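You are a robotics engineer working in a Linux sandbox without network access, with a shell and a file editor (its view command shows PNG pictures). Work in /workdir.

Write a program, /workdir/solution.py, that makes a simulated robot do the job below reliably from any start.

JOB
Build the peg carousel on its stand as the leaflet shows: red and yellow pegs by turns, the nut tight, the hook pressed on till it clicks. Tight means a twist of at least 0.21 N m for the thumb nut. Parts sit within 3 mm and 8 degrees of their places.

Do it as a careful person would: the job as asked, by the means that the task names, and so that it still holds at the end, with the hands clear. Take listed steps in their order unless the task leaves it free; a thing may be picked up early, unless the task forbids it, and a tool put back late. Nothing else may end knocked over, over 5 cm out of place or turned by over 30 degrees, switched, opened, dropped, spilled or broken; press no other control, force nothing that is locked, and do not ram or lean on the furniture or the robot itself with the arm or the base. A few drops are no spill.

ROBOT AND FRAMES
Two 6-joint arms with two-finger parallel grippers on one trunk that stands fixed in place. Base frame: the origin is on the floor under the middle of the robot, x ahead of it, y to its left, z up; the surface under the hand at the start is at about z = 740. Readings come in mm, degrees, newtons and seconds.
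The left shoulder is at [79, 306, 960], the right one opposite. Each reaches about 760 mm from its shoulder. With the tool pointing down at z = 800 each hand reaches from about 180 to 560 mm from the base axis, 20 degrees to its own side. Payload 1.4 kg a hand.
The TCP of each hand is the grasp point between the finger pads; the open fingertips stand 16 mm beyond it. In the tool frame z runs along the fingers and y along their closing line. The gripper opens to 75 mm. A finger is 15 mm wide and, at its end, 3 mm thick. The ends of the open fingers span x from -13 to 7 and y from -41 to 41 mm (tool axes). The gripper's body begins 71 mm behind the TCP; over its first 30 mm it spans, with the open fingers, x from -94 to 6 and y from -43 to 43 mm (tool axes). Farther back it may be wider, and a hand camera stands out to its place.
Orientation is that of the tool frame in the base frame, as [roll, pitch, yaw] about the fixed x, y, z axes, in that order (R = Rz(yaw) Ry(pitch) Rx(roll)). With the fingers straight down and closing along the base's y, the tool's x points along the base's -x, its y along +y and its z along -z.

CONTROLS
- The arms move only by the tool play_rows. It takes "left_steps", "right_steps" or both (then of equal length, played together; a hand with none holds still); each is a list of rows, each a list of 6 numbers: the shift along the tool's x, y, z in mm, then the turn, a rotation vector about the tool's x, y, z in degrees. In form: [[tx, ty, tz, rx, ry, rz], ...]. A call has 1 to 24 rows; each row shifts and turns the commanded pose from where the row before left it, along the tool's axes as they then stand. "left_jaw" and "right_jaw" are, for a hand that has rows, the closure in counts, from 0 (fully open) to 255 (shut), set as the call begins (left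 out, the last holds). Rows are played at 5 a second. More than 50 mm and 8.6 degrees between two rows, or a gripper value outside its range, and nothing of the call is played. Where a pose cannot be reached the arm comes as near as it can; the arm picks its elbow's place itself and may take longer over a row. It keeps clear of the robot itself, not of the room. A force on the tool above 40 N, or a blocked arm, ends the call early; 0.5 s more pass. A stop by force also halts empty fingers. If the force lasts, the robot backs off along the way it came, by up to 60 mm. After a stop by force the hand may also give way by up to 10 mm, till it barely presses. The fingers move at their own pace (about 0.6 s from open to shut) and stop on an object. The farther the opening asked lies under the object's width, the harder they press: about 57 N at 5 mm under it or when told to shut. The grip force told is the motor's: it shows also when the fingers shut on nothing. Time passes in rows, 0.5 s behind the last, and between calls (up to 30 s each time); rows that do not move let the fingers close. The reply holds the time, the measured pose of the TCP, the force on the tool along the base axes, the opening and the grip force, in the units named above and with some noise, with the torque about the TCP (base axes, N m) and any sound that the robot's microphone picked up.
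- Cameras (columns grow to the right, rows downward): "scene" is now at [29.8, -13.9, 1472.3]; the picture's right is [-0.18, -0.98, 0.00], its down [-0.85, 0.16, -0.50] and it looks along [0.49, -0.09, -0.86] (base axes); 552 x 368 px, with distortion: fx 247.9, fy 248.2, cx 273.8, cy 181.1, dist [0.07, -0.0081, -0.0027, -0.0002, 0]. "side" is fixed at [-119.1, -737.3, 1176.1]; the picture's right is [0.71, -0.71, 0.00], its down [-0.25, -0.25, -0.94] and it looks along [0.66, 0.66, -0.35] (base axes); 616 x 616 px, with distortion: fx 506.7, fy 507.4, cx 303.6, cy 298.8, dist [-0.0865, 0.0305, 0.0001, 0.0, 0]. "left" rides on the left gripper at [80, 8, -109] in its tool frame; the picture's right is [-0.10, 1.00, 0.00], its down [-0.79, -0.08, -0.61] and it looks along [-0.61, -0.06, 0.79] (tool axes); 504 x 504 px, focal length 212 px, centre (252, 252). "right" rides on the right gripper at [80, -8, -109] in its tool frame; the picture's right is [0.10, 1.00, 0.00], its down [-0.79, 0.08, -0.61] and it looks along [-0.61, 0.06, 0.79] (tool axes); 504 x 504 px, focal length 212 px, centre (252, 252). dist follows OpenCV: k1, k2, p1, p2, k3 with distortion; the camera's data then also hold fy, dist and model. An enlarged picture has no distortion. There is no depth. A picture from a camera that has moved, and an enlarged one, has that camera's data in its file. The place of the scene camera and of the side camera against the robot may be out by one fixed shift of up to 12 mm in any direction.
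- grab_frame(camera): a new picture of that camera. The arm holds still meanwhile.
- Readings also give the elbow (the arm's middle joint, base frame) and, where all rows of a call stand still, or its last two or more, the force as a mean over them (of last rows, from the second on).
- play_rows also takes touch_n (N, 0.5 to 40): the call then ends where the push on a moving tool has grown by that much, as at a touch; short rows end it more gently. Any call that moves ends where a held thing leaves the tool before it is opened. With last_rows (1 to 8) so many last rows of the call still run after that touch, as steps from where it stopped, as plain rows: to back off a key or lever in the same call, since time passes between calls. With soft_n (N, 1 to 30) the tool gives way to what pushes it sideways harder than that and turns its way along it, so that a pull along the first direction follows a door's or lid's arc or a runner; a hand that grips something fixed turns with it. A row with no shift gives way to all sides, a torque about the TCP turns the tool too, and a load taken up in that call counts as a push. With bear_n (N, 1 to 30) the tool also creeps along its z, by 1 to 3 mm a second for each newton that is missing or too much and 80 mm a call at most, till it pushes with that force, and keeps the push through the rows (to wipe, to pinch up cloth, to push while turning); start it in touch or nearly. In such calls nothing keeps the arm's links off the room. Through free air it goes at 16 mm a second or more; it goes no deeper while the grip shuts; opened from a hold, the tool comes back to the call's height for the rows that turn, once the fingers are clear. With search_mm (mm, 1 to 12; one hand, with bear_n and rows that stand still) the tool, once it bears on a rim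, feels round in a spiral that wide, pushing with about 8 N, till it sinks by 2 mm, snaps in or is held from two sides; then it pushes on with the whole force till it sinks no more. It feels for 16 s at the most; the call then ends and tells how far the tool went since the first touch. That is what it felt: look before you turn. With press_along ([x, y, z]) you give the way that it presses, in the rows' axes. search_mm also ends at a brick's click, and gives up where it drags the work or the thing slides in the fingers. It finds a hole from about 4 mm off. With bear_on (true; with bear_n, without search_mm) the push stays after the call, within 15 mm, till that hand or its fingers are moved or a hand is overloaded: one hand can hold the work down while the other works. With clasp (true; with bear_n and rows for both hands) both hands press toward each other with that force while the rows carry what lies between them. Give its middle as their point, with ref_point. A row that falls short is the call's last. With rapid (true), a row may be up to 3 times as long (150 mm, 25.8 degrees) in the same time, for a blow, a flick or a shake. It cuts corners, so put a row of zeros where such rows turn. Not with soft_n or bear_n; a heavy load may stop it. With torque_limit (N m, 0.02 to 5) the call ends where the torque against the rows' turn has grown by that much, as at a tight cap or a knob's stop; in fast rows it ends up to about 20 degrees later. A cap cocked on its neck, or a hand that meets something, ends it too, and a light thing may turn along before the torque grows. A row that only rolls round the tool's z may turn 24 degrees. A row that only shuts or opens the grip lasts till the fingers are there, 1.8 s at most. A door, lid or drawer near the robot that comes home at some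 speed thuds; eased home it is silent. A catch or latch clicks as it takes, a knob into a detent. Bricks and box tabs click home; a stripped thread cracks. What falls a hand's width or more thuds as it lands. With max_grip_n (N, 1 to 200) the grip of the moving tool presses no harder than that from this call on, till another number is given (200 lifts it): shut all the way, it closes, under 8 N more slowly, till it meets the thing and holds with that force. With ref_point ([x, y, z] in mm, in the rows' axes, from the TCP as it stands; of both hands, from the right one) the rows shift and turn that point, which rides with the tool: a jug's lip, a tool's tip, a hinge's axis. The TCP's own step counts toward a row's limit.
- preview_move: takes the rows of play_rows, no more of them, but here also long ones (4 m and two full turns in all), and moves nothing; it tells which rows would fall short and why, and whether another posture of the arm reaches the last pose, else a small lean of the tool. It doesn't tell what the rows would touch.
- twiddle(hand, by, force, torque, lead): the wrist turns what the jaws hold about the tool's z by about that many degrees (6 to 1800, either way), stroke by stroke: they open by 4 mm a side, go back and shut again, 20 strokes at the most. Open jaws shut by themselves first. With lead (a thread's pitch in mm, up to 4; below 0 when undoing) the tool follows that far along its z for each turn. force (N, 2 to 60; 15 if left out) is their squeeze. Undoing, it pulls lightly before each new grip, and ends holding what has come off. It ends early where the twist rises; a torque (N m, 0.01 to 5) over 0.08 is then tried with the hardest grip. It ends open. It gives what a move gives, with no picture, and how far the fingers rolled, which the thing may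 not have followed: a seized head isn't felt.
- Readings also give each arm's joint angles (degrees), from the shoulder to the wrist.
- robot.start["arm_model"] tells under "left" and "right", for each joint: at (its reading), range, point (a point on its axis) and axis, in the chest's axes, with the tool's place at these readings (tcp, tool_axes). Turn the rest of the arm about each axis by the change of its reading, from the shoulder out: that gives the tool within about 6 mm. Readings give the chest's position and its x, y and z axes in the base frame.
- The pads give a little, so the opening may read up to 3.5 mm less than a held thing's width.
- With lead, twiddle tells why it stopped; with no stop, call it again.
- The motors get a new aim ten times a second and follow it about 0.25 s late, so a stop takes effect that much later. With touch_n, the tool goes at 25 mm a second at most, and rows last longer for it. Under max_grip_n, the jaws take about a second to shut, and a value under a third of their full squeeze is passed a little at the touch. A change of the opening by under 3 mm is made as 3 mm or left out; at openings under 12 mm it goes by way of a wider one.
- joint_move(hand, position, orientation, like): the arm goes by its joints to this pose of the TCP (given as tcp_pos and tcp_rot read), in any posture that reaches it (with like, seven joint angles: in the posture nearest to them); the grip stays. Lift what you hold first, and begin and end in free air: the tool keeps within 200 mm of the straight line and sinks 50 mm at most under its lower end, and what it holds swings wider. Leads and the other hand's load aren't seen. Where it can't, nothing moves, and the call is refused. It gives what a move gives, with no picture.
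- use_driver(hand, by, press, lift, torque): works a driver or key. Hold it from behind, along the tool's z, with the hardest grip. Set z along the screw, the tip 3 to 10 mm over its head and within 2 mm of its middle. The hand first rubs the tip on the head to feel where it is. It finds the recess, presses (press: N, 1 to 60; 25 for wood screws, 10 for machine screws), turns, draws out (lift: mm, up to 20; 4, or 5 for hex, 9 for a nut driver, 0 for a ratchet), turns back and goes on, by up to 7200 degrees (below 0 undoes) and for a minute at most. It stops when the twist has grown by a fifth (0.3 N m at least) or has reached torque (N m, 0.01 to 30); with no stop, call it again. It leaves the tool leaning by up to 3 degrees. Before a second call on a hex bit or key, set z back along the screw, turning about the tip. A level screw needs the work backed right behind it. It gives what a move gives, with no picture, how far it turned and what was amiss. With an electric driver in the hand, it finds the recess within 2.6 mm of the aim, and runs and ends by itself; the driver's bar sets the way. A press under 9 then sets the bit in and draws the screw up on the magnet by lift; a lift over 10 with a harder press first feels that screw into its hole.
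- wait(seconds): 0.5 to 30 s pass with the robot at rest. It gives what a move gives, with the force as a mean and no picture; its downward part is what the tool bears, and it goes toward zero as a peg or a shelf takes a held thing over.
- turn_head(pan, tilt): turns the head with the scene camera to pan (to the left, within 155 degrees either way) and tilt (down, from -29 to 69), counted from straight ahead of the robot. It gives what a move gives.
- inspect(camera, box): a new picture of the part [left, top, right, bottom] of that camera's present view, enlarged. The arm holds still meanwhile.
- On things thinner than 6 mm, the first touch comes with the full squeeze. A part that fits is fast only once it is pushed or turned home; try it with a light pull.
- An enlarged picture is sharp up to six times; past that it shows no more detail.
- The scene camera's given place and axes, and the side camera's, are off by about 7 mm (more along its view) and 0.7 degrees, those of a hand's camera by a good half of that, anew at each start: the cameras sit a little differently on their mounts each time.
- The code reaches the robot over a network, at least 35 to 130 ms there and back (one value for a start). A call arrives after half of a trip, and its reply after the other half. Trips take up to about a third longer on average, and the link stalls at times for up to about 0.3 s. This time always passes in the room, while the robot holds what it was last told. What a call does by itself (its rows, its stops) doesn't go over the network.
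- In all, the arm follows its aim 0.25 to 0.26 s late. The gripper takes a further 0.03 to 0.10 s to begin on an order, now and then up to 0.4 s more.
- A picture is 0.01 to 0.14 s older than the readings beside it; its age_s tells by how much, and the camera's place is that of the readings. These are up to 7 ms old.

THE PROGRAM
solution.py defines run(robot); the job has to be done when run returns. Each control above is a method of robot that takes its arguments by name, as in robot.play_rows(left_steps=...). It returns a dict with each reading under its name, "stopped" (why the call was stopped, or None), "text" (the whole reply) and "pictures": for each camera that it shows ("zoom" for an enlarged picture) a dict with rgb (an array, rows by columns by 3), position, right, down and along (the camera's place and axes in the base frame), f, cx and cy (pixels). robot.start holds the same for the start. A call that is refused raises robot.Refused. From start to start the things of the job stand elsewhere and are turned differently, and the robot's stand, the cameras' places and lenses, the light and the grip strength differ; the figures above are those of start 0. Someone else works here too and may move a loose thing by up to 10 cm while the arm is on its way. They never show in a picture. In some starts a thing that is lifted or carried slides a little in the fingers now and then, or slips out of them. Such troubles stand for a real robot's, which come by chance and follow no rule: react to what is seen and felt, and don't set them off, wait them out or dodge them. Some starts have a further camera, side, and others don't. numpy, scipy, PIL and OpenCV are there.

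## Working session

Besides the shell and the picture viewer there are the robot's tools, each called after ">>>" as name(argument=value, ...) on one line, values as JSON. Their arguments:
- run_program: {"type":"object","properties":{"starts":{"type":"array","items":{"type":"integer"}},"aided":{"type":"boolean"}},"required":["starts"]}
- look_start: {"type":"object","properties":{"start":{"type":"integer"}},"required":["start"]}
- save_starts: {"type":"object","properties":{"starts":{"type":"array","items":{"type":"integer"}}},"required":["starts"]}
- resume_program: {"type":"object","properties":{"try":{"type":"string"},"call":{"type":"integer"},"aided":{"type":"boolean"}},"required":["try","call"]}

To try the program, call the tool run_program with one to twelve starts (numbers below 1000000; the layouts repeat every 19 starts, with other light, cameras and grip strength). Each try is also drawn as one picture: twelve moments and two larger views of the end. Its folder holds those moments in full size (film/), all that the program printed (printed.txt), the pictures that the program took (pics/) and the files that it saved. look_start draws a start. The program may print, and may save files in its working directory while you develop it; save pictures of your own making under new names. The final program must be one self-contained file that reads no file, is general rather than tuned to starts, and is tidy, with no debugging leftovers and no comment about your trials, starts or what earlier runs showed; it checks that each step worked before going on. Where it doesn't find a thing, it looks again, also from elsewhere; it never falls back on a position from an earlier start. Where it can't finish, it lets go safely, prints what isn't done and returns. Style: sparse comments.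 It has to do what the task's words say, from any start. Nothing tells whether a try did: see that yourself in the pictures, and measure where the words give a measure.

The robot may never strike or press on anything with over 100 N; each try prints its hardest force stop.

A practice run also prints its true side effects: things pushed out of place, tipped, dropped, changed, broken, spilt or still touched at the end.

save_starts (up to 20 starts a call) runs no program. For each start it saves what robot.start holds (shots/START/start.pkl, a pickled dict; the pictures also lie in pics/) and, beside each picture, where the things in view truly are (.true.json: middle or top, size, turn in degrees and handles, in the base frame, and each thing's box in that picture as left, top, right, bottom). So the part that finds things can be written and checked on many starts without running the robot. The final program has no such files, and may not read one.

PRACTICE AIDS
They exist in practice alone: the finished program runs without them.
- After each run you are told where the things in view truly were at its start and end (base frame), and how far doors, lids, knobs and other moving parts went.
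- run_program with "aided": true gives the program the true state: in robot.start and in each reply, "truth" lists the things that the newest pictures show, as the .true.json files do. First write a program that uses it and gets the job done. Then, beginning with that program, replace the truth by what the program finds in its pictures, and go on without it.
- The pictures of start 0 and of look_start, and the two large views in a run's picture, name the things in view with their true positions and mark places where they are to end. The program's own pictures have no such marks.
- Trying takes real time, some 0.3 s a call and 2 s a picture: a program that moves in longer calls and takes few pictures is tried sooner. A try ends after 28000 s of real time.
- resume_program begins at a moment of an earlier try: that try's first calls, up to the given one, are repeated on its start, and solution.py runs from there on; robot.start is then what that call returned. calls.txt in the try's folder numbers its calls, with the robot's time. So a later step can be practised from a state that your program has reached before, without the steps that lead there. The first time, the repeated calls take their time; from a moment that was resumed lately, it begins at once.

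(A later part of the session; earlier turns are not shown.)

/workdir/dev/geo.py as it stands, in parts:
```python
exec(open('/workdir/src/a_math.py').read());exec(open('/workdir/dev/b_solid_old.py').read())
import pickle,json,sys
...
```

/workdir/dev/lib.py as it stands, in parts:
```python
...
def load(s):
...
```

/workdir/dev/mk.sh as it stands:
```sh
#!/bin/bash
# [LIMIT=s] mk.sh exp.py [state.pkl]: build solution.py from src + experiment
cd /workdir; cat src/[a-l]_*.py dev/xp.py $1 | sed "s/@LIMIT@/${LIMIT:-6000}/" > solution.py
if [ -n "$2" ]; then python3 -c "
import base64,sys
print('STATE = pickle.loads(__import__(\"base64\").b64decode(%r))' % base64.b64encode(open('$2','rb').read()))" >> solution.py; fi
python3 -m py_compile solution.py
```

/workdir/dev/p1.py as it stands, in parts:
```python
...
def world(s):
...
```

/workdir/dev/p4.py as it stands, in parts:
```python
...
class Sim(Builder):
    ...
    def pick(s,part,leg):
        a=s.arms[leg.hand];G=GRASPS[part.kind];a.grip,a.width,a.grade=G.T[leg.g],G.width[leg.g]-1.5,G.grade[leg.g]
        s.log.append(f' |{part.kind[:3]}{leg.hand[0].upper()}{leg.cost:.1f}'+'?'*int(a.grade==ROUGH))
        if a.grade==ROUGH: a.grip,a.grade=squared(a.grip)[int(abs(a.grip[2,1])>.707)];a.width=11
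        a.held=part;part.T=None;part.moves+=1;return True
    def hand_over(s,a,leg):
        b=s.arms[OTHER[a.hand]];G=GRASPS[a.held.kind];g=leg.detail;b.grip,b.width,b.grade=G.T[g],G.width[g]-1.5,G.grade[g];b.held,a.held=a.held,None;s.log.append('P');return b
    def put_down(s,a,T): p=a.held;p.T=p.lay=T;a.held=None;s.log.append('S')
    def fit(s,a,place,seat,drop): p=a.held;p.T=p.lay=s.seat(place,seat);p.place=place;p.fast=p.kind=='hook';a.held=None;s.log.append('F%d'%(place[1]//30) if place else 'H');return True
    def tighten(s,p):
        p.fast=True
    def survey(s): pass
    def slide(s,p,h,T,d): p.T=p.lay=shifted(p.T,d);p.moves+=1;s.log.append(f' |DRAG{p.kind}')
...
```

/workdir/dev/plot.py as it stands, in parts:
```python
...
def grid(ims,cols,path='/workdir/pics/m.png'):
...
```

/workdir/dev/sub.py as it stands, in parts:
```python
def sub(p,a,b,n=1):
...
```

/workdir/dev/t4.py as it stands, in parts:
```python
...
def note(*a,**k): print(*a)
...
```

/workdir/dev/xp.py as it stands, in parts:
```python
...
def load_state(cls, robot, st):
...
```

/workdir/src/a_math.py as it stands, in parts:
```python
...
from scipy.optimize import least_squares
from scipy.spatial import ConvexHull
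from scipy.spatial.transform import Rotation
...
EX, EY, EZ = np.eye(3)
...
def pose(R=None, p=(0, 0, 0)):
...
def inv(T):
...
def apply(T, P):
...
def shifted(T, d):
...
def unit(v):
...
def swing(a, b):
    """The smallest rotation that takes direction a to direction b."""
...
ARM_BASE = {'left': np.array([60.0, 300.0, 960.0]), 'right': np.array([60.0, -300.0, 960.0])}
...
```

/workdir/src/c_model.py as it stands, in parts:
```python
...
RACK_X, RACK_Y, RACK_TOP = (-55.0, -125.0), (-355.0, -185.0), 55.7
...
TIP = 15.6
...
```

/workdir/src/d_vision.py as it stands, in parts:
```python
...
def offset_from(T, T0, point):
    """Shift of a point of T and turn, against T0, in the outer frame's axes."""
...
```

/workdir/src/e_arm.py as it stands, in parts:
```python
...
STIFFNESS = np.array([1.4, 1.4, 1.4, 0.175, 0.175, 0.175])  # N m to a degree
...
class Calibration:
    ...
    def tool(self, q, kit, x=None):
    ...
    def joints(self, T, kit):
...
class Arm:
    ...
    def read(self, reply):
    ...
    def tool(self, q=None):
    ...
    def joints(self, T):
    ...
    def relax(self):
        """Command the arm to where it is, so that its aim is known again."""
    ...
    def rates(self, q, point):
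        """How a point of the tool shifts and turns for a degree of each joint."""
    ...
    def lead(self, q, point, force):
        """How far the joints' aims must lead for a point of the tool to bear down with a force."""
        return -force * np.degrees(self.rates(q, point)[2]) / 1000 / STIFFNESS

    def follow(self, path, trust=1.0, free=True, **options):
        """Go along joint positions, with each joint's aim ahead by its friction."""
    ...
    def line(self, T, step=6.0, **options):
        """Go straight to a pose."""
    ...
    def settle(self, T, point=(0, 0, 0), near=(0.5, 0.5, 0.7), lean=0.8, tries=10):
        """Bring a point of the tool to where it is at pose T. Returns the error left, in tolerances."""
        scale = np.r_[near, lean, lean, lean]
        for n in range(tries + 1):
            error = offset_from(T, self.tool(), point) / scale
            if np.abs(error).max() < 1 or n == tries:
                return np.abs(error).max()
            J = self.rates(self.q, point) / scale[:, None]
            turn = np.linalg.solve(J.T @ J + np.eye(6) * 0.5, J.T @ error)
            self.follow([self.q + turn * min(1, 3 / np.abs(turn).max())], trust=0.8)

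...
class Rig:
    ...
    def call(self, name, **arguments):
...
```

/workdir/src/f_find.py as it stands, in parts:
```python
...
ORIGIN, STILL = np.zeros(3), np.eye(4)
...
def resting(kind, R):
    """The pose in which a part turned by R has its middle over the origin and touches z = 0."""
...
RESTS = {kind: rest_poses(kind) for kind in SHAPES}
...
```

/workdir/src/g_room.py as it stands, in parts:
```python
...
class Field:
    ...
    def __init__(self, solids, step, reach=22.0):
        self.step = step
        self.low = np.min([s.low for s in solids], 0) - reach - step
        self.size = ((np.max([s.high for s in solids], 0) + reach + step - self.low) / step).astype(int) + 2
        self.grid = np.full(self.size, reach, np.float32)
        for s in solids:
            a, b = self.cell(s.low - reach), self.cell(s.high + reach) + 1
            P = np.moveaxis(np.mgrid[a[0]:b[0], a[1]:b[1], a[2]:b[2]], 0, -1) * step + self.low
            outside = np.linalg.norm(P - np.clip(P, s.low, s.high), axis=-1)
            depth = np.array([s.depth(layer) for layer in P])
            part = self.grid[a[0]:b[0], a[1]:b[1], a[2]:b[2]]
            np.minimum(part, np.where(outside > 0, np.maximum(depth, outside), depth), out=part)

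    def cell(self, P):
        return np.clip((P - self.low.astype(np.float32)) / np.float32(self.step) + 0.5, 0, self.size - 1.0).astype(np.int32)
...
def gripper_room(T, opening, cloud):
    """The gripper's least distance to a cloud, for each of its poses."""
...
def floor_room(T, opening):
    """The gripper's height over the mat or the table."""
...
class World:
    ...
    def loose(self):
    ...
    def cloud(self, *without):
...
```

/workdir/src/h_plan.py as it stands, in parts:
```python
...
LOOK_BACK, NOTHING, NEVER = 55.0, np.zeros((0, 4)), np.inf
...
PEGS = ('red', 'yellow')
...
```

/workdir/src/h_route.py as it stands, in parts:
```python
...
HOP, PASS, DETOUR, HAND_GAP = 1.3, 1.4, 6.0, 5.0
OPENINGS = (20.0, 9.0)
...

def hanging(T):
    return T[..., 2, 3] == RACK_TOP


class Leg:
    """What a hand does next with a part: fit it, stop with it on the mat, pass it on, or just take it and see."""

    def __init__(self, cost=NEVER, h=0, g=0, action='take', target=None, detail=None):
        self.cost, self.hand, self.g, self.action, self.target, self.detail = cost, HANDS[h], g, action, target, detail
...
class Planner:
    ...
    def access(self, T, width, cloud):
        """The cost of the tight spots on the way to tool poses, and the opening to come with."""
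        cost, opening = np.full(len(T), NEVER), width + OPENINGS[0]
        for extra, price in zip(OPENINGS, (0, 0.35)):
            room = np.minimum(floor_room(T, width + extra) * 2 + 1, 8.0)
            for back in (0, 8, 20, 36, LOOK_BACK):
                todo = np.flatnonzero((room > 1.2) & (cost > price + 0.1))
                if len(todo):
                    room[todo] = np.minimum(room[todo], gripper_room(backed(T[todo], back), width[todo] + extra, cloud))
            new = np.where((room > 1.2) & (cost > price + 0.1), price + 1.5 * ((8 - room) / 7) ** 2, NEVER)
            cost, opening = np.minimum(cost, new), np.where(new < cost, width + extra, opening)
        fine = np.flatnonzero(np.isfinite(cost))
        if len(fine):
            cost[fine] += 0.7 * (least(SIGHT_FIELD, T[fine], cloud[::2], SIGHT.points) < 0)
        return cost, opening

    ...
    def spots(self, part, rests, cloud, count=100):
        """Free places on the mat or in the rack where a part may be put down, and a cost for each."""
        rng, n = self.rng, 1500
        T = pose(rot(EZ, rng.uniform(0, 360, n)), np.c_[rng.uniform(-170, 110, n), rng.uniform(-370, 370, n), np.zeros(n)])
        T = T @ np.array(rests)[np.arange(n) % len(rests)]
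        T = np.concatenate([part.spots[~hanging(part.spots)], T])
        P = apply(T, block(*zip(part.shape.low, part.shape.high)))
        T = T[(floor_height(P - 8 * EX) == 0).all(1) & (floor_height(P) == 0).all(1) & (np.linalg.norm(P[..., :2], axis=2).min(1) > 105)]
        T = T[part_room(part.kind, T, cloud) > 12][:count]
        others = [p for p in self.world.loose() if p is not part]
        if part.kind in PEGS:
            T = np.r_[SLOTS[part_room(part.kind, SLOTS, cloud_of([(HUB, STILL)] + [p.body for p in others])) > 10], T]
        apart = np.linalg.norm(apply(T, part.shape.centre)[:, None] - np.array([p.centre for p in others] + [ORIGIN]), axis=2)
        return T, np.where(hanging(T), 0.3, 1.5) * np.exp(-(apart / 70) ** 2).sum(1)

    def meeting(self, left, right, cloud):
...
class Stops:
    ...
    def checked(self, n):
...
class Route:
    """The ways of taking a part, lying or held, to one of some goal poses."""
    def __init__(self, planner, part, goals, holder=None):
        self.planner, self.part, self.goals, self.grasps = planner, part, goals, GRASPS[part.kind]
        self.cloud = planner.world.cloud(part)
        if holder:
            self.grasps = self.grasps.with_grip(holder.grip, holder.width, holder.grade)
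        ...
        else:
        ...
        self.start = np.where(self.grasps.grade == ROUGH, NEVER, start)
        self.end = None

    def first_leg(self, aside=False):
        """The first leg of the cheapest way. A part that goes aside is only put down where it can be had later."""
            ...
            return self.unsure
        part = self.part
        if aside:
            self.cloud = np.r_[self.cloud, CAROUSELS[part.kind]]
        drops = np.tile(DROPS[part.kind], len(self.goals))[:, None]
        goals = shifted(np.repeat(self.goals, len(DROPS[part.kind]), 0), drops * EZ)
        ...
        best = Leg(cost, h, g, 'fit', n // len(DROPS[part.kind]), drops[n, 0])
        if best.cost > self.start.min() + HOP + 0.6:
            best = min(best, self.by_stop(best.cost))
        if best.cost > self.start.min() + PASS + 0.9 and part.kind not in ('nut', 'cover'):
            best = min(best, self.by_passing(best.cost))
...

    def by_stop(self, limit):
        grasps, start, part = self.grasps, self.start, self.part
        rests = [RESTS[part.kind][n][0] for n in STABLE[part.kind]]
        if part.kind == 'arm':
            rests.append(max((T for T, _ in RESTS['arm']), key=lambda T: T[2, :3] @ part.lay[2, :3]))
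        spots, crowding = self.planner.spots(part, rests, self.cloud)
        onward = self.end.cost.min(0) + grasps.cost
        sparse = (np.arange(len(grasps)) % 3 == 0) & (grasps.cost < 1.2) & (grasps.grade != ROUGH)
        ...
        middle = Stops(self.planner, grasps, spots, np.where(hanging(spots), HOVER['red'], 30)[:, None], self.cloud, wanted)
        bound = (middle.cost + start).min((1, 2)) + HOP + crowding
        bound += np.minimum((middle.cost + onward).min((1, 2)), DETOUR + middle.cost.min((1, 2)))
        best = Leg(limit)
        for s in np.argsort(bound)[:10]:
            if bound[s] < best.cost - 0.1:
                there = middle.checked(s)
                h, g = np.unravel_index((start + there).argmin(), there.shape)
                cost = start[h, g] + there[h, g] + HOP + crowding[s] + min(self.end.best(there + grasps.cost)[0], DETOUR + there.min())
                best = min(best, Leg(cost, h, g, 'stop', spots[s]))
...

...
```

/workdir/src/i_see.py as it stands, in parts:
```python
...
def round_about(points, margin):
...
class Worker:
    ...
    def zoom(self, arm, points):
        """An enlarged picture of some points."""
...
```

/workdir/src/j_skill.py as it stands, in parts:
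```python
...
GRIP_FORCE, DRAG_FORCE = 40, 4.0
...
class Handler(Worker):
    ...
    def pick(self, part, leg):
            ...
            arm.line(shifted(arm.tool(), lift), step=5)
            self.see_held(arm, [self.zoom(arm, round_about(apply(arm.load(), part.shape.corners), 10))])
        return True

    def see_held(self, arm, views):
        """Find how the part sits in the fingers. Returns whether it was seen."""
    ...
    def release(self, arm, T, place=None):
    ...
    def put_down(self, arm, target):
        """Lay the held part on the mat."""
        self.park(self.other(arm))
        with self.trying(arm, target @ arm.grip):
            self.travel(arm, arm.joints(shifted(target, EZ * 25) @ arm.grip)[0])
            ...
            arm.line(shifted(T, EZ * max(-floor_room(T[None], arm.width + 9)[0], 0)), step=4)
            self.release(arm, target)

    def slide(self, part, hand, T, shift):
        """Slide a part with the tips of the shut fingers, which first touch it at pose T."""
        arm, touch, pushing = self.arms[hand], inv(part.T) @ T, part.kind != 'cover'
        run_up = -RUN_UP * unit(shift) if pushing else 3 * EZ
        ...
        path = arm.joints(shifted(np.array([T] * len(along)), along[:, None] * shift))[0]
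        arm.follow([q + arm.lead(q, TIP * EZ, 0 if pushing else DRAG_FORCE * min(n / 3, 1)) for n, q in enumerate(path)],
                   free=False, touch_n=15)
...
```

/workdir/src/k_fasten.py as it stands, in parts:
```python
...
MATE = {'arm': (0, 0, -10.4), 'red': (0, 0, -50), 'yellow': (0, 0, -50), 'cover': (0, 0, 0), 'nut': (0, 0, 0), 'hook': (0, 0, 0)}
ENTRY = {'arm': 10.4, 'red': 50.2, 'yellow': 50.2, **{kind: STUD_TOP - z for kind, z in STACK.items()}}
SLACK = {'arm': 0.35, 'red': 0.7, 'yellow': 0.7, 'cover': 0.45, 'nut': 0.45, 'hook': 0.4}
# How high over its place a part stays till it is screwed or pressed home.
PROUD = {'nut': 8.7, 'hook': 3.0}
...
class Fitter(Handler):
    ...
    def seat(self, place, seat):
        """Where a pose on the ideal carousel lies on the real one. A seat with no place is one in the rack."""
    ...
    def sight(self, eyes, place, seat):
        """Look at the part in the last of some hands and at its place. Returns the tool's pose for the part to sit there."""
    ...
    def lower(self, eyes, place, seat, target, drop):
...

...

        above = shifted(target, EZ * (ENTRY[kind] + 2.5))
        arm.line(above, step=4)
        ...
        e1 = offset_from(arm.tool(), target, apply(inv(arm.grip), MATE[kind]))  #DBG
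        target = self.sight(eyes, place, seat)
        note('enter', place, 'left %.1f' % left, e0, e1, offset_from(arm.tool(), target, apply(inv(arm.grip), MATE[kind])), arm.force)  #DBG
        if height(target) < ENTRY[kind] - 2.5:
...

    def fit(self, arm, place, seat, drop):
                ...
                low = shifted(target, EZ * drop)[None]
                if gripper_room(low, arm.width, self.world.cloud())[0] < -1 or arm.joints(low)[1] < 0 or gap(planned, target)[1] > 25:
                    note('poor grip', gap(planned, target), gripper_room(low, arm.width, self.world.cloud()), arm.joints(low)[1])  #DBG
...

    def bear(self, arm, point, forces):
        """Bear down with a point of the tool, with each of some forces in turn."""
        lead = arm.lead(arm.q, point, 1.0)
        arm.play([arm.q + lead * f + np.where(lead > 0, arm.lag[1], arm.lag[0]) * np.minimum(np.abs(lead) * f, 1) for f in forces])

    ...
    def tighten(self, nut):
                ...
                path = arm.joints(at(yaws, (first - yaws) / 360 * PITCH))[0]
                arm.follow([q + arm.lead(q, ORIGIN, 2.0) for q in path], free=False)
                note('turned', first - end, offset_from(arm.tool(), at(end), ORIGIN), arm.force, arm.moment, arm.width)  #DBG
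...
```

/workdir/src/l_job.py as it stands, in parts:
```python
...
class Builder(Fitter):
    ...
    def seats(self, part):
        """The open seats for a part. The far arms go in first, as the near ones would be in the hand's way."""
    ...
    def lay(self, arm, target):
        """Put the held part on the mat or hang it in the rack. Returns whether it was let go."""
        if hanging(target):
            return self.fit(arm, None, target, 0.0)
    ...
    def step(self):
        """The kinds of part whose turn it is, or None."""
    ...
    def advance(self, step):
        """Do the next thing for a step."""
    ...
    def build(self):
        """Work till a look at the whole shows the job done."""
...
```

```bash
cd /workdir && cp -r src dev/src_024 && cat > /tmp/ed.py <<'E'
exec(open('/workdir/dev/sub.py').read())
sub('src/g_room.py','''            np.minimum(part, np.where(outside > 0, np.maximum(depth, outside), depth), out=part)
''','''            np.minimum(part, np.where(outside > 0, np.maximum(depth, outside), depth), out=part)
        self.grid[self.grid >= reach] = 99
''')
sub('src/h_route.py','''        for extra, price in zip(OPENINGS, (0, 0.35)):
            room = np.minimum(floor_room(T, width + extra) * 2 + 1, 8.0)
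''','''        shut = np.minimum(gripper_room(T, width, cloud), 8.0)
        for extra, price in zip(OPENINGS, (0, 0.35)):
            room = np.minimum(floor_room(T, width + extra) * 2 + 1, shut)
''')
sub('src/h_route.py','''def hanging(T):
    return T[..., 2, 3] == RACK_TOP
''','''def hanging(T):
    return (np.abs(T[..., 2, 3] - RACK_TOP) < 3) & (T[..., 2, 2] > 0.9)


def steady(kind, T):
    """Whether a part stays as it is when it is let go on the mat."""
    return (T[..., 2, :3] @ np.array([rest[2, :3] for rest, _ in RESTS[kind]]).T).max(-1) > 0.99
''')
sub('src/h_route.py','''        return T, np.where(hanging(T), 0.3, 1.5) * np.exp(-(apart / 70) ** 2).sum(1)
''','''        crowd = np.exp(-(apart / 70) ** 2).sum(1)
        return T, np.where(hanging(T), 0.3 * crowd, 1.5 * crowd + 2.0 * ~steady(part.kind, T))
''')
sub('src/h_route.py','''        if aside:
            return min(self.by_stop(NEVER), self.unsure)
''','''        if aside:
            return min(self.by_stop(NEVER, 0.0), self.unsure)
''')
sub('src/h_route.py','''            best = min(best, self.by_stop(best.cost))
''','''            best = min(best, self.by_stop(best.cost, 0.8))
''')
sub('src/h_route.py','''    def by_stop(self, limit):
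        grasps, start, part = self.grasps, self.start, self.part
''','''    def by_stop(self, limit, rack_cost):
        grasps, start, part = self.grasps, self.start, self.part
''')
sub('src/h_route.py','''        spots, crowding = self.planner.spots(part, rests, self.cloud)
''','''        if part.T is None and not steady(part.kind, part.lay):
            rests.append(resting(part.kind, part.lay[:3, :3]))
        spots, crowding = self.planner.spots(part, rests, self.cloud)
        crowding += rack_cost * hanging(spots)
        detour = DETOUR * (1 + hanging(spots) * (rack_cost > 0))
''')
sub('src/h_route.py','''DETOUR + middle.cost.min((1, 2)))
        best = Leg(limit)
        for s in np.argsort(bound)[:10]:
''','''detour + middle.cost.min((1, 2)))
        best, order = Leg(limit), np.argsort(bound)
        for s in np.r_[order[hanging(spots[order])][:4], order[~hanging(spots[order])][:10]]:
''')
sub('src/h_route.py','''grasps.cost)[0], DETOUR + there.min())''','''grasps.cost)[0], detour[s] + there.min())''')
sub('src/j_skill.py','''            self.see_held(arm, [self.zoom(arm, round_about(apply(arm.load(), part.shape.corners), 10))])
        return True
''','''            self.see_held(arm, [self.zoom(arm, round_about(apply(arm.load(), part.shape.corners), 10))])
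            part.lay = shifted(arm.load(), -lift)
        return True
''')
sub('src/j_skill.py','''            self.release(arm, target)

''','''            self.release(arm, target)
        if not steady(kind, target):
            self.survey()

''')
sub('src/j_skill.py','''        """Lay the held part on the mat."""
''','''        """Lay the held part on the mat."""
        kind = arm.held.kind
''')
sub('src/l_job.py','''        if hanging(target):''','''        if arm.held.kind in PEGS and hanging(target):''')
sub('src/k_fasten.py','''self.world.cloud())[0] < -1 or''','''self.world.cloud())[0] < 0 or''')
sub('dev/p4.py','''a.held=part;part.T=None;''','''part.lay=part.T@G.T[leg.g]@inv(a.grip);a.held=part;part.T=None;''')
sub('dev/p4.py','''def put_down(s,a,T): p=a.held;p.T=p.lay=T;a.held=None;s.log.append('S')''','''def put_down(s,a,T):
        p=a.held;a.held=None;s.log.append('S' if steady(p.kind,T) else 's')
        if not steady(p.kind,T):
            r=max((X for X,_ in RESTS[p.kind]),key=lambda X:X[2,:3]@T[2,:3]);R=swing(T[:3,:3]@r[2,:3],EZ)@T[:3,:3];X=resting(p.kind,R);T=shifted(X,(apply(T,p.shape.centre)-apply(X,p.shape.centre))*[1,1,0])
        p.T=p.lay=T''')
E
python /tmp/ed.py; sed -n 1,28p src/f_find.py; export OMP_NUM_THREADS=1; (python dev/p4.py 0 1 14 18 16 2 3 4 5 6 > /tmp/p4a.txt 2>&1 &) ; (python dev/p4.py 7 8 9 10 11 12 13 15 17 > /tmp/p4b.txt 2>&1 &); cat > dev/x_search.py <<'E'


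def run(robot):
    w = load_state(Builder, robot, STATE)
    def lower(eyes, place, seat, target, drop):
        arm = eyes[-1]
        kind = arm.held.kind
        pt = apply(inv(arm.grip), MATE[kind])
        for off in ((2.5, 0), (0, 2.5), (-2.5, 0), (0, -2.5), (2, 2), (0, 0)):
            above = shifted(target, EZ * (ENTRY[kind] + 2.5) + np.r_[off, 0])
            arm.line(above, step=4)
            arm.settle(above, pt, near=(0.6, 0.6, 1.0), lean=0.7)
            e0 = offset_from(arm.tool(), target, pt)
            t0 = w.rig.last['time_s']
            r = w.rig.call('play_rows', **{arm.hand + '_steps': [[0] * 6] * 3}, bear_n=8, search_mm=4, press_along=(-arm.tool()[2, :3]).round(3).tolist())
            note('search', off, e0, offset_from(arm.tool(), target, pt), arm.force, '%.1f s' % (r['time_s'] - t0), r['stopped'], [l for l in r['text'].splitlines() if not l.startswith(('left_', 'right_', 'chest', 'head', 'time'))])
            arm.relax()
            note('relaxed', offset_from(arm.tool(), target, pt), arm.force)
            target = w.sight(eyes, place, seat)
            note('seen', offset_from(arm.tool(), target, pt))
            arm.line(shifted(arm.tool(), EZ * (ENTRY[kind] + 5 - offset_from(arm.tool(), target, pt)[2])), step=2)
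            target = w.sight(eyes, place, seat)
        raise TimeoutError
    w.lower = lower
    try:
        w.build()
    except Exception:
        note(traceback.format_exc())
E
LIMIT=2000 dev/mk.sh dev/x_search.py runs/024_start1/state0065.pkl; grep -n "STATE" runs/024_start1/out.txt | head -3
```

```text
# ---------------------------------------------------------------- finding things in pictures

ORIGIN, STILL = np.zeros(3), np.eye(4)
WORK_X, WORK_Y = (-215.0, 300.0), (-530.0, 530.0)
COLOURS = {'arm': WHITE, 'red': RED, 'yellow': YELLOW, 'cover': TEAL, 'nut': BLACK, 'hook': TEAL}
COUNTS = {'cover': 1, 'hook': 1, 'red': 3, 'yellow': 3, 'nut': 1, 'arm': 6}


def resting(kind, R):
    """The pose in which a part turned by R has its middle over the origin and touches z = 0."""
    shape = SHAPES[kind]
    return pose(R, [*-(R @ shape.centre)[:2], -(shape.corners @ R[2]).min()])


def rest_poses(kind):
    """The ways in which a part lies on a flat top, each with the turn after which it looks the same."""
    upright, upturned = np.eye(3), rot(EX, 180)
    peg = [(upright, 180), (rot(EY, 96), 360), (rot(EX, 97), 360), (upturned, 180)]
    arm = [(rot(EY, slope) @ rot(EX, roll), 360) for roll, slope in ((0, 5.3), (90, -2.9), (-90, -2.9), (180, 0))]
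    ways = {'arm': arm,
            'red': peg, 'yellow': peg, 'cover': [(upright, 1), (upturned, 1)], 'nut': [(upright, 1), (rot(EX, 90), 180)],
            'hook': [(upright, 360), (rot(EY, 96), 360), (rot(EY, -96), 360)]}[kind]
    return [(resting(kind, R), period) for R, period in ways]


RESTS = {kind: rest_poses(kind) for kind in SHAPES}
21:42 74s STATE 42 real 117 
34:65 115s STATE 65 real 190 
70:127 193s STATE 127 real 349 
```

>>> resume_program(try="024_start1", call=65, aided=true)

```text
start 1: the program ran to its end; ended at 346 s after 112 calls; force stops 0; side effects: pc arm2 is still touched; picture: runs/025_start1/film.png
truly, at the start (base frame, mm): carousel arm middle [375.0, 166.0, 763.0], turned -90.0 degrees; carousel arm middle [507.0, 264.0, 755.0], turned 80.0 degrees; carousel arm middle [428.0, 28.0, 755.0], turned 158.0 degrees; carousel arm middle [604.0, 33.0, 755.0], turned 108.0 degrees; carousel arm middle [559.0, 166.0, 763.0], turned -90.0 degrees; carousel arm middle [633.0, 169.0, 762.0], turned -120.0 degrees; hub cover middle [653.0, -416.0, 757.0], turned 12.0 degrees; red hanging peg middle [480.0, -263.0, 781.0], turned -1.0 degrees; red hanging peg middle [505.0, -351.0, 781.0], turned 27.0 degrees; red hanging peg middle [514.0, -432.0, 781.0], turned -89.0 degrees; yellow hanging peg middle [439.0, -238.0, 781.0], turned 43.0 degrees; yellow hanging peg middle [360.0, -375.0, 781.0], turned -81.0 degrees; yellow hanging peg middle [358.0, -413.0, 781.0], turned -159.0 degrees; thumb nut middle [588.0, -279.0, 754.0], turned -133.0 degrees; swivel hook middle [569.0, -199.0, 756.0], turned -168.0 degrees; carousel hub middle [510.0, -100.0, 828.0], turned -90.0 degrees
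truly, at the end (base frame, mm): carousel arm middle [376.0, 166.0, 763.0], turned -90.0 degrees; carousel arm middle [508.0, 264.0, 755.0], turned 80.0 degrees; carousel arm middle [591.0, -53.0, 825.0], turned 29.0 degrees; carousel arm middle [604.0, 33.0, 755.0], turned 108.0 degrees; carousel arm middle [560.0, 167.0, 763.0], turned -90.0 degrees; carousel arm middle [634.0, 168.0, 762.0], turned -122.0 degrees; hub cover middle [654.0, -416.0, 757.0], turned 11.0 degrees; red hanging peg middle [481.0, -263.0, 781.0], turned -1.0 degrees; red hanging peg middle [506.0, -351.0, 781.0], turned 27.0 degrees; red hanging peg middle [515.0, -432.0, 781.0], turned -89.0 degrees; yellow hanging peg middle [440.0, -238.0, 781.0], turned 43.0 degrees; yellow hanging peg middle [361.0, -375.0, 781.0], turned -81.0 degrees; yellow hanging peg middle [359.0, -413.0, 781.0], turned -159.0 degrees; thumb nut middle [588.0, -279.0, 754.0], turned -133.0 degrees; swivel hook middle [569.0, -199.0, 757.0], turned -168.0 degrees; carousel hub middle [510.0, -100.0, 828.0], turned -90.0 degrees
```

```bash
cd /workdir && grep -E " (search|relaxed|seen|watch|TROUBLE|!!)" runs/025_start1/out.txt | cut -c1-520; cat /tmp/p4a.txt /tmp/p4b.txt | cut -c1-420
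```

```text
87 171s watch left 2.3 1.7 [ 0.58 -0.69 -0.43] 280.0 [ 0.69  0.46 -0.56] 
104 198s !! play_rows stopped in row 3 (right hand): it sank and bears again, or is held from two sides; the commanded pose is now the measured one [] 
104 198s search (2.5, 0) [ 1.35 -0.37 12.24 -0.1   0.2  -0.06] [23.06  9.27 -1.09  3.13 -7.06 -0.01] [-4.1 -2.9  4.1] 8.1 s stopped in row 3 (right hand): it sank and bears again, or is held from two sides; the commanded pose is now the measured one ["right joints allow a turn about the tool's z of: [120.0, -110.0]", 'the right tool went since the first touch: [7.0, 3.3, -6.3]', 'stopped in row 3 (right hand): it sank and bears again, or is held from two sides; the commanded pose is now the measured one'] 
105 198s relaxed [22.28  9.18 -0.25  3.14 -6.91  0.01] [-2.7 -1.3  2.9] 
107 198s seen [21.9   8.83 -0.26  3.14 -6.89 -0.08] 
116 228s search (0, 2.5) [-0.52  2.23 12.04 -0.11  0.13 -0.1 ] [ 19.5   11.08  -7.62   6.05 -13.71  -0.1 ] [6.7 3.2 5.5] 21.0 s None ["right joints allow a turn about the tool's z of: [120.0, -110.0]", 'the right tool went since the first touch: [0.6, 0.5, 2.4]'] 
117 229s relaxed [ 21.63  12.17  -5.81   6.31 -14.2   -0.07] [1.3 0.5 0.3] 
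119 229s seen [ 21.92  12.46  -5.81   6.3  -14.19  -0.06] 
135 264s !! play_rows stopped in row 3 (right hand): it sank and bears again, or is held from two sides; the commanded pose is now the measured one [] 
135 264s search (-2.5, 0) [-0.13  0.14 14.04  0.1  -0.64 -0.11] [ 15.58   6.5   -1.31   7.1  -13.78   1.44] [-0.7  0.  -0.2] 19.0 s stopped in row 3 (right hand): it sank and bears again, or is held from two sides; the commanded pose is now the measured one ["right joints allow a turn about the tool's z of: [120.0, -110.0]", 'the right tool went since the first touch: [-0.6, -1.3, -1.8]', 'stopped in row 3 (right hand): it sank and bears again, or is held from two sides; the commanded pose is now the measured one']
136 265s relaxed [ 13.35   5.55  -2.82   6.84 -13.15   1.43] [ 0.6  0.  -0.2] 
138 265s seen [ 13.29   5.16  -2.83   6.85 -13.14   1.29] 
153 286s !! play_rows stopped in row 3 (right hand): it sank and bears again, or is held from two sides; the commanded pose is now the measured one [] 
153 286s search (0, -2.5) [ 1.15 -1.98 13.83  0.22 -0.38  0.1 ] [11.13  2.54  1.04  2.51 -5.45 -0.  ] [ 0.5 -0.1 -0.3] 6.5 s stopped in row 3 (right hand): it sank and bears again, or is held from two sides; the commanded pose is now the measured one ["right joints allow a turn about the tool's z of: [120.0, -110.0]", 'the right tool went since the first touch: [2.7, 1.3, -5.9]', 'stopped in row 3 (right hand): it sank and bears again, or is held from two sides; the commanded pose is now the measured one'] 
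154 287s relaxed [10.2   2.55  0.71  2.41 -5.21 -0.02] [-4.4 -2.2  0.9] 
156 287s seen [10.    2.61  0.71  2.41 -5.2   0.01] 
163 314s search (2, 2) [ 2.26  2.32 13.3   0.   -0.01 -0.12] [19.28 10.2  -7.33  5.44 -7.83  0.97] [-2.6 -0.2 10.4] 20.4 s None ["right joints allow a turn about the tool's z of: [120.0, -110.0]", 'the right tool went since the first touch: [0.2, 0.2, 0.3]'] 
164 315s relaxed [19.6  11.44 -5.17  5.81 -7.96  1.12] [ 0.1 -0.4 -1.5] 
166 315s seen [19.87 11.27 -5.17  5.81 -7.95  1.  ] 
171 341s search (0, 0) [-0.31 -0.46 12.98 -0.09  0.25  0.14] [18.49 10.58 -2.67  2.36 -5.48 -0.51] [-11.1  -6.6  12.1] 19.7 s None ["right joints allow a turn about the tool's z of: [120.0, -120.0]", 'the right tool went since the first touch: [5.0, 3.3, 1.6]'] 
172 342s relaxed [18.96 10.95 -0.97  2.44 -5.57 -0.47] [0.7 1.4 0. ] 
174 342s seen [18.91 10.78 -0.98  2.43 -5.57 -0.48] 
    high = self.lower(eyes, place, seat, shifted(target, search), drop)
load 3.9103758335113525 {'arm': 9804, 'red': 1969, 'cover': 2565, 'nut': 4992, 'hook': 4932, 'yellow': 1969} {'arm': 586, 'red': 464, 'yellow': 464, 'cover': 978, 'nut': 247, 'hook': 739} 5303
0 67s  |yelR2.8H |redR3.3H |nutR4.4S |armL3.5S |armR1.2F1 |armL3.5S |armR1.4F11 |armL3.4S |armR0.9F9 |armL3.4F3 |armL2.5S |armR0.3F7 |armL3.1S |armR0.5F5 |covR1.8F0 |nutR2.2F0 |hooR1.5F0 |yelR0.5F7 |redR0.7F5 |yelR2.0F3 |yelR2.7F11 |redR1.4F9 |redR11.4S |redL3.4S |redL1.3F1
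1 65s  |armL2.8S |armR0.9F11 |armL2.6S |armR1.0F1 |armL2.5S |armR0.4F9 |armL1.3F3 |armL2.8PF7 |armL4.8?S |armR0.4F5 |covR1.0F0 |nutR2.0F0 |hooR2.9PF0 |yelR0.3F7 |redR0.6F5 |redR0.6F9 |yelR1.5F3 |yelR2.8F11 |redR9.9S |redL4.9PPF1
14 86s  |armL3.3S |armR1.4F1 |armL4.0S |armR2.2F11 |armL2.3F3 |armL3.0S |armR0.8F9 |armL5.0?S |armR0.3F7 |armL6.4?PF5 |covR1.5F0 |hooR7.1S |nutR3.2F0 |hooR2.1F0 |yelR3.1PF3 |redR0.8F5 |yelR0.8F7 |redR1.5F9 |yelR6.0PPF11 |redR16.6H |redR15.1H |redR15.1H |redR15.1H |redR15.1H |redR15.1H |redR15.1H |redR15.1H |redR15.1H |redR15.1H |redR15.1H |redR15.1H |redR15.1H |redR15.1H
18 55s  |armL3.0S |armR1.1F1 |armL1.9F11 |armR1.5F9 |armR2.6S |armL0.6F3 |armL4.6PF7 |armL7.4?PPF5 |covR0.6F0 |nutR2.3F0 |hooR0.9F0 |redR0.6F9 |yelR0.5F7 |yelR2.3F3 |redR1.2F5 |yelR5.3H |yelR1.9F11 |redR16.0H |redR9.6S |redL5.1PPF1
16 58s  |armL1.9F11 |armL3.5S |armR1.9F1 |armL2.2F3 |armL3.2S |armR0.9F9 |armL3.5S |armR0.4F7 |armL4.9?S |armL0.3F5 |covR1.0F0 |nutR4.1S |nutR3.0F0 |hooR4.3PF0 |yelR0.6F7 |redR0.8F5 |redR0.8F9 |yelR4.8S |yelL1.5F3 |yelR6.5PPF11 |redR5.7H |redL2.4F1
2 51s  |armL2.1F11 |armL3.6S |armR1.9F1 |armL1.0F3 |armL2.8S |armR0.9F9 |armL1.2F5 |armL4.9?PF7 |covR1.2F0 |nutR3.4F0 |hooR4.1PF0 |yelR0.4F7 |redR0.7F5 |redR1.0F9 |yelL1.5F3 |redR5.4H |redL2.4F1 |yelR5.8PPF11
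3 45s  |yelR2.7H |armL2.9S |armR1.2F1 |armL1.9F11 |armL1.8F9 |armL1.1F3 |armL4.9?S |armL0.2F5 |armL4.9?S |armR0.5F7 |covR1.1F0 |nutR2.3F0 |hooR3.8PF0 |redR0.8F9 |redR0.7F5 |redL1.1F1 |yelR0.7F7 |yelL2.4F3 |yelR2.9F11
4 57s  |yelR3.0H |nutR4.5S |armL1.4F11 |armL3.2S |armR1.7F1 |armL0.5F3 |armL1.4F9 |armL2.6PF7 |armL4.8?S |armL0.4F5 |covR0.7F0 |nutL2.0F0 |hooR4.2PF0 |yelR0.5F7 |redR0.8F9 |yelL2.3F3 |yelR2.5F11 |redR1.5F5 |redL4.2F1
5 60s  |armL0.1F11 |armL2.4S |armL2.4F1 |armL0.3F9 |armL0.4F3 |armL0.3F5 |armL3.4S |armL0.2F7 |covR1.1F0 |nutL1.8F0 |hooL4.8PF0 |yelL0.7F7 |yelL0.5F3 |yelR1.7F11 |redL0.3F5 |redR1.0F9 |redR5.4H |redL1.8F1
6 51s  |armL3.2S |armR1.6F1 |armL2.2F11 |armL0.8F3 |armL2.3F9 |armL4.8?S |armR0.4F7 |armL6.1?PPF5 |covR0.9F0 |nutR3.3F0 |hooR2.8PF0 |yelR0.5F7 |redL1.0F9 |yelR3.2F11 |yelL2.3F3 |redR1.5F5 |redL3.6F1
load 3.8975353240966797 {'arm': 9804, 'red': 1969, 'cover': 2565, 'nut': 4992, 'hook': 4932, 'yellow': 1969} {'arm': 586, 'red': 464, 'yellow': 464, 'cover': 978, 'nut': 247, 'hook': 739} 5303
7 47s  |redR3.5H |armL3.1S |armR1.6F1 |armL2.1F11 |armL0.7F3 |armL1.9F9 |armL5.0?F7 |armL5.5?S |armL0.5F5 |covR0.9F0 |nutR3.8F0 |hooR3.2PF0 |yelR0.4F7 |redR0.7F9 |yelL2.3F3 |redR1.5F5 |redL2.0F1 |yelR5.0PPF11
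8 83s  |armL3.0S |armR1.0F11 |armR0.9F1 |armL2.5S |armR0.4F9 |armL3.3S |armR0.9F3 |armL4.9?S |armR0.2F7 |armL5.2?S |armR0.4F5 |covR1.1F0 |nutR2.0F0 |hooR2.1F0 |redR0.6F5 |yelR0.7F7 |redR0.8F9 |yelR1.8F3 |yelR6.4H |yelR2.0F11 |redR7.8S |redL4.9PPF1
9 76s  |redR3.5H |hooR7.5S |armL2.5F11 |armL3.7S |armR1.9F1 |armL0.9F3 |armL3.7S |armR0.9F9 |armL3.3PF7 |armL5.3?S |armL0.4F5 |covR1.4F0 |nutR3.9S |nutL3.0S |nutL3.0S |nutL3.0S |nutL3.0S |nutL3.0S |nutL3.0S |nutL3.0F0 |hooL2.7F0 |yelR0.4F7 |yelR2.2F11 |redR1.1F5 |redR1.0F9 |redL2.4F1 |yelR5.5H |yelL2.3F3
10 60s  |hooR4.4S |armL3.2S |armR1.1F1 |armL2.8F11 |armR1.8F9 |armL1.7F3 |armL0.6F5 |armL2.8S |armR0.3F7 |covR0.7F0 |nutR2.4F0 |hooL1.1F0 |redR0.7F5 |yelR0.5F7 |yelR1.9F3 |yelR2.4F11 |redR1.1F9 |redL3.7F1
11 65s  |redR3.5H |armL3.2S |armR1.6F1 |armL2.0F11 |armL0.6F3 |armL2.2F9 |armL0.8F5 |armL3.1S |armR0.5F7 |covR1.0F0 |nutR3.2F0 |hooR3.4PF0 |yelR0.4F7 |redR0.7F9 |yelR3.2F11 |redR1.5F5 |redR5.0H |redL2.1F1 |DRAGyellow |yelL3.3F3
12 65s  |nutR10.7S |armL1.9F11 |armL4.0S |armR1.9F1 |armL1.2F3 |armL2.7PF9 |armL0.9F5 |armL5.3?S |armR0.7F7 |DRAGcover |covR1.8F0 |nutL3.0F0 |DRAGhook |hooR3.0PF0 |yelR0.5F7 |yelL1.4F3 |redR0.9F9 |redR1.1F5 |yelR5.7PPF11 |redR6.0H |redL2.4F1
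13 49s  |nutR5.9S |armL1.4F1 |armL1.0F11 |armL1.4F3 |armL1.9F9 |armL3.7S |armL0.4F5 |armL5.0?S |armL0.4F7 |covR0.9F0 |nutL1.7F0 |hooR4.0PF0 |yelR0.5F7 |yelL0.8F3 |redR1.5F9 |redR2.3F5 |yelR5.7PPF11 |redR7.8S |redL2.7S |redL1.1F1
15 64s  |armL2.6S |armL0.8F1 |armL2.7S |armL0.8F11 |armL0.4F3 |armL1.5F9 |armL1.0F7 |DRAGarm |armL6.1?PPF5 |DRAGcover |covR1.6F0 |nutR6.1S |nutL1.7F0 |hooL5.9S |hooL1.2F0 |yelR1.1F7 |yelL0.7F3 |redR1.0F9 |redL0.8F5 |redL2.1F1 |yelR5.4PPF11
17 79s  |yelR2.7H |armL0.1F11 |armL2.0S |armL0.3F1 |armL0.8F3 |armL0.3F9 |armL2.2S |armL0.3F5 |armL3.0S |armL0.3F7 |covR2.3F0 |nutL1.0F0 |hooL5.5PF0 |yelL0.4F7 |redL0.6F5 |yelL0.5F3 |yelL1.2F11 |redL1.1F9 |DRAGred |redR3.3PF1
```

```bash
cd /workdir && cat > /tmp/ed.py <<'E'
exec(open('/workdir/dev/sub.py').read())
sub('src/e_arm.py','''        """How far the joints' aims must lead for a point of the tool to bear down with a force."""
        return -force * np.degrees(self.rates(q, point)[2]) / 1000 / STIFFNESS
''','''        """How far the joints' aims must lead for a point of the tool to push with a force."""
        return force @ np.degrees(self.rates(q, point)[:3]) / 1000 / STIFFNESS

    def outward(self, T):
        """The level way from the shoulder to a pose."""
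        return unit((T[:3, 3] - apply(inv(self.rig.kit), ARM_BASE[self.hand])) * [1, 1, 0])
''')
sub('src/e_arm.py','''        """Bring a point of the tool to where it is at pose T. Returns the error left, in tolerances."""
        scale = np.r_[near, lean, lean, lean]
        for n in range(tries + 1):
            error = offset_from(T, self.tool(), point) / scale
''','''        """Bring a point of the tool to where it is at pose T. Returns the error left, in tolerances (outward, across, up)."""
        out = self.outward(T)
        scale = block_diag(np.array([out, np.cross(EZ, out), EZ]) / np.c_[list(near)], np.eye(3) / lean)
        for n in range(tries + 1):
            error = scale @ offset_from(T, self.tool(), point)
''')
sub('src/e_arm.py','''J = self.rates(self.q, point) / scale[:, None]''','''J = scale @ self.rates(self.q, point)''')
sub('src/a_math.py','''from scipy.spatial import''','''from scipy.linalg import block_diag
from scipy.spatial import''')
sub('src/j_skill.py','''arm.lead(q, TIP * EZ, 0 if pushing else DRAG_FORCE * min(n / 3, 1))''','''arm.lead(q, TIP * EZ, -EZ * DRAG_FORCE * min(n / 3, not pushing))''')
sub('src/k_fasten.py','''lead = arm.lead(arm.q, point, 1.0)''','''lead = arm.lead(arm.q, point, -EZ)''')
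sub('src/k_fasten.py','''arm.lead(q, ORIGIN, 2.0)''','''arm.lead(q, ORIGIN, -2.0 * EZ)''')
sub('src/k_fasten.py','''# How high over''','''# A part feels for its hole on a line through it: how far out, how high over the rim, and the push outward and up.
SWEEP = np.array([(-2, 2.5, 0, 0), (-2, 1.2, 0, 0), (-2, 0, 0, 0), (-2, -0.8, 0, -1.5), (-2, -0.8, 0.5, -3), (-1.2, -0.8, 1.2, -3.5),
                  (-0.4, -0.8, 1.2, -3.5), (0.4, -0.8, 1.2, -3.5), (1.2, -0.8, 1.2, -3.5), (2, -0.8, 1.2, -3.5)])
DIP = np.array([(0, high, 0, 0) for high in np.linspace(2.5, -7.5, 7)])
# How high over''')
s=open('/workdir/src/k_fasten.py').read()
a=s.index("        above = shifted(target, EZ * (ENTRY[kind] + 2.5))");b=s.index("        target = self.sight(eyes, place, seat)\n        note('enter'")
s=s[:a]+'''        steps, axes = DIP if kind in PEGS else SWEEP, np.array([arm.outward(target), EZ])
        path = shifted(np.array([target] * len(steps)), steps[:, :2] @ axes + ENTRY[kind] * EZ)
        arm.line(path[0], step=4)
        left = arm.settle(path[0], point, near=(0.9, SLACK[kind], 1.2), lean=0.8)
        e0 = offset_from(arm.tool(), path[0], point)  #DBG
        arm.follow([q + arm.lead(q, point, push @ axes) for q, push in zip(arm.joints(path[1:])[0], steps[1:, 2:])], free=False)
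        e1 = offset_from(arm.tool(), target, point)  #DBG
'''+s[b:]
open('/workdir/src/k_fasten.py','w').write(s)
sub('src/k_fasten.py','''        kind = arm.held.kind

        def height(T):''','''        kind = arm.held.kind
        point = apply(inv(arm.grip), MATE[kind])

        def height(T):''')
sub('src/k_fasten.py','''note('enter', place, 'left %.1f' % left, e0, e1,''','''note('enter', place, 'left %.1f' % left, 'q2 %.0f' % arm.q[2], axes[0][:2], e0[:3], e1[:3],''')
sub('src/h_route.py','''        self.end = None
''','''        self.end, self.hop = None, HOP + 0.25 * max(part.moves - bool(holder), 0)
''')
sub('src/h_route.py','''self.start.min() + HOP + 0.6''','''self.start.min() + self.hop + 0.6''')
sub('src/h_route.py','''.min((1, 2)) + HOP + crowding''','''.min((1, 2)) + self.hop + crowding''')
sub('src/h_route.py','''there[h, g] + HOP + crowding[s]''','''there[h, g] + self.hop + crowding[s]''')
E
python /tmp/ed.py; grep -n "^import\|^from" src/a_math.py; cat > dev/t5.py <<'E'
exec(open('/workdir/dev/p4.py').read().split("if __name__=='__main__':\n  for")[0])
s=Sim(int(sys.argv[1]))
for _ in range(34):
    if len([p for p in s.world.parts if not p.place])==1: break
    s.advance(s.step())
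print(''.join(s.log))
pickle.dump(([(p.kind,p.T,p.place) for p in s.world.parts]),open('/tmp/w%s.pkl'%sys.argv[1],'wb'))
E
cat > dev/t6.py <<'E'
exec(open('/workdir/dev/p4.py').read().split("if __name__=='__main__':\n  for")[0])
s=Sim(int(sys.argv[1]))
for p,(k,T,pl) in zip(s.world.parts,pickle.load(open('/tmp/w%s.pkl'%sys.argv[1],'rb'))): p.T=p.lay=T;p.place=pl;p.fast=True
part=s.world.loose()[0];print(part.kind,part.centre,part.T[:3,0])
goals = np.array([s.seat(*seat) for seat in s.seats(part)])
r=Route(s.planner,part,goals);leg=r.first_leg();print(leg.action,leg.cost)
G=r.grasps
for h in (0,1):
    k=np.flatnonzero(np.isfinite(r.start[h]));print('start',h,len(k))
    for g in k[np.argsort(r.start[h,k])][::max(len(k)//12,1)]: print('   %.1f'%r.start[h,g],G.T[g][:3,2],G.T[g][:3,0],G.grade[g])
for n in range(len(r.end.poses)):
    c=r.end.checked(n)
    for h in (0,1):
        k=np.flatnonzero(np.isfinite(c[h]))
        for g in k[np.argsort(c[h,k])][:2]: print('end',n,h,len(k),'%.1f'%c[h,g],G.T[g][:3,2],G.T[g][:3,0],G.grade[g])
E
export OMP_NUM_THREADS=1; python dev/t5.py 14 && python dev/t6.py 14
```

```text
1:import contextlib
2:import copy
3:import itertools
4:import time  #DBG
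6:import cv2
7:import numpy as np
8:from scipy.optimize import least_squares
9:from scipy.linalg import block_diag
10:from scipy.spatial import ConvexHull
11:from scipy.spatial.transform import Rotation
load 4.226461887359619 {'arm': 9804, 'red': 1969, 'cover': 2565, 'nut': 4992, 'hook': 4932, 'yellow': 1969} {'arm': 586, 'red': 464, 'yellow': 464, 'cover': 978, 'nut': 247, 'hook': 739} 5303
 |armL3.3S |armR1.4F1 |armL4.0S |armR2.2F11 |armL2.3F3 |armL3.0S |armR0.9F9 |armL5.0?S |armR0.3F7 |armL6.4?PF5 |covR1.5F0 |redR3.8H |hooR7.5S |nutR3.2F0 |hooR2.2F0 |yelR3.1PF3 |yelR0.8F7 |redR1.4F5 |redR1.5F9 |yelR6.0PPF11
load 3.906996965408325 {'arm': 9804, 'red': 1969, 'cover': 2565, 'nut': 4992, 'hook': 4932, 'yellow': 1969} {'arm': 586, 'red': 464, 'yellow': 464, 'cover': 978, 'nut': 247, 'hook': 739} 5303
red [ -24.97 -269.2    31.71] [ 0.82  0.58 -0.  ]
stop 16.59904842960308
start 0 0
start 1 14
   1.5 [ 0.13  0.   -0.99] [-0.99  0.   -0.13] 0
   1.6 [ 0.26  0.   -0.97] [-0.97  0.   -0.26] 0
   1.6 [ 0.   -0.26 -0.97] [ 0.    0.97 -0.26] 0
   1.6 [ 0.38  0.   -0.92] [-0.92  0.   -0.38] 0
   1.6 [ 0.   -0.5  -0.87] [ 0.    0.87 -0.5 ] 0
   1.6 [ 0.5   0.   -0.87] [-0.87  0.   -0.5 ] 0
   1.7 [ 0.26  0.   -0.97] [-0.97  0.   -0.26] 0
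   1.7 [ 0.   -0.38 -0.92] [ 0.    0.92 -0.38] 0
   1.7 [ 0.   -0.26 -0.97] [ 0.    0.97 -0.26] 0
   1.7 [ 0.13  0.   -0.99] [-0.99  0.   -0.13] 0
   1.7 [ 0.   -0.13 -0.99] [ 0.    0.99 -0.13] 0
   1.8 [ 0.   -0.13 -0.99] [ 0.    0.99 -0.13] 0
   2.2 [ 0. -0. -1.] [ 0.  1. -0.] 0
   2.3 [ 0. -0. -1.] [ 0.  1. -0.] 0
end 1 0 3 1.8 [ 0.   -0.92 -0.38] [ 0.    0.38 -0.92] 0
end 1 0 3 2.0 [ 0.   -0.97 -0.26] [ 0.    0.26 -0.97] 0
end 2 0 12 1.0 [ 0.   -0.92 -0.38] [ 0.    0.38 -0.92] 0
end 2 0 12 1.0 [ 0.   -0.97 -0.26] [ 0.    0.26 -0.97] 0
end 4 0 3 1.8 [ 0.    0.92 -0.38] [ 0.   -0.38 -0.92] 0
end 4 0 3 2.0 [ 0.    0.97 -0.26] [ 0.   -0.26 -0.97] 0
end 5 0 12 1.0 [ 0.    0.92 -0.38] [ 0.   -0.38 -0.92] 0
end 5 0 12 1.0 [ 0.    0.97 -0.26] [ 0.   -0.26 -0.97] 0
```

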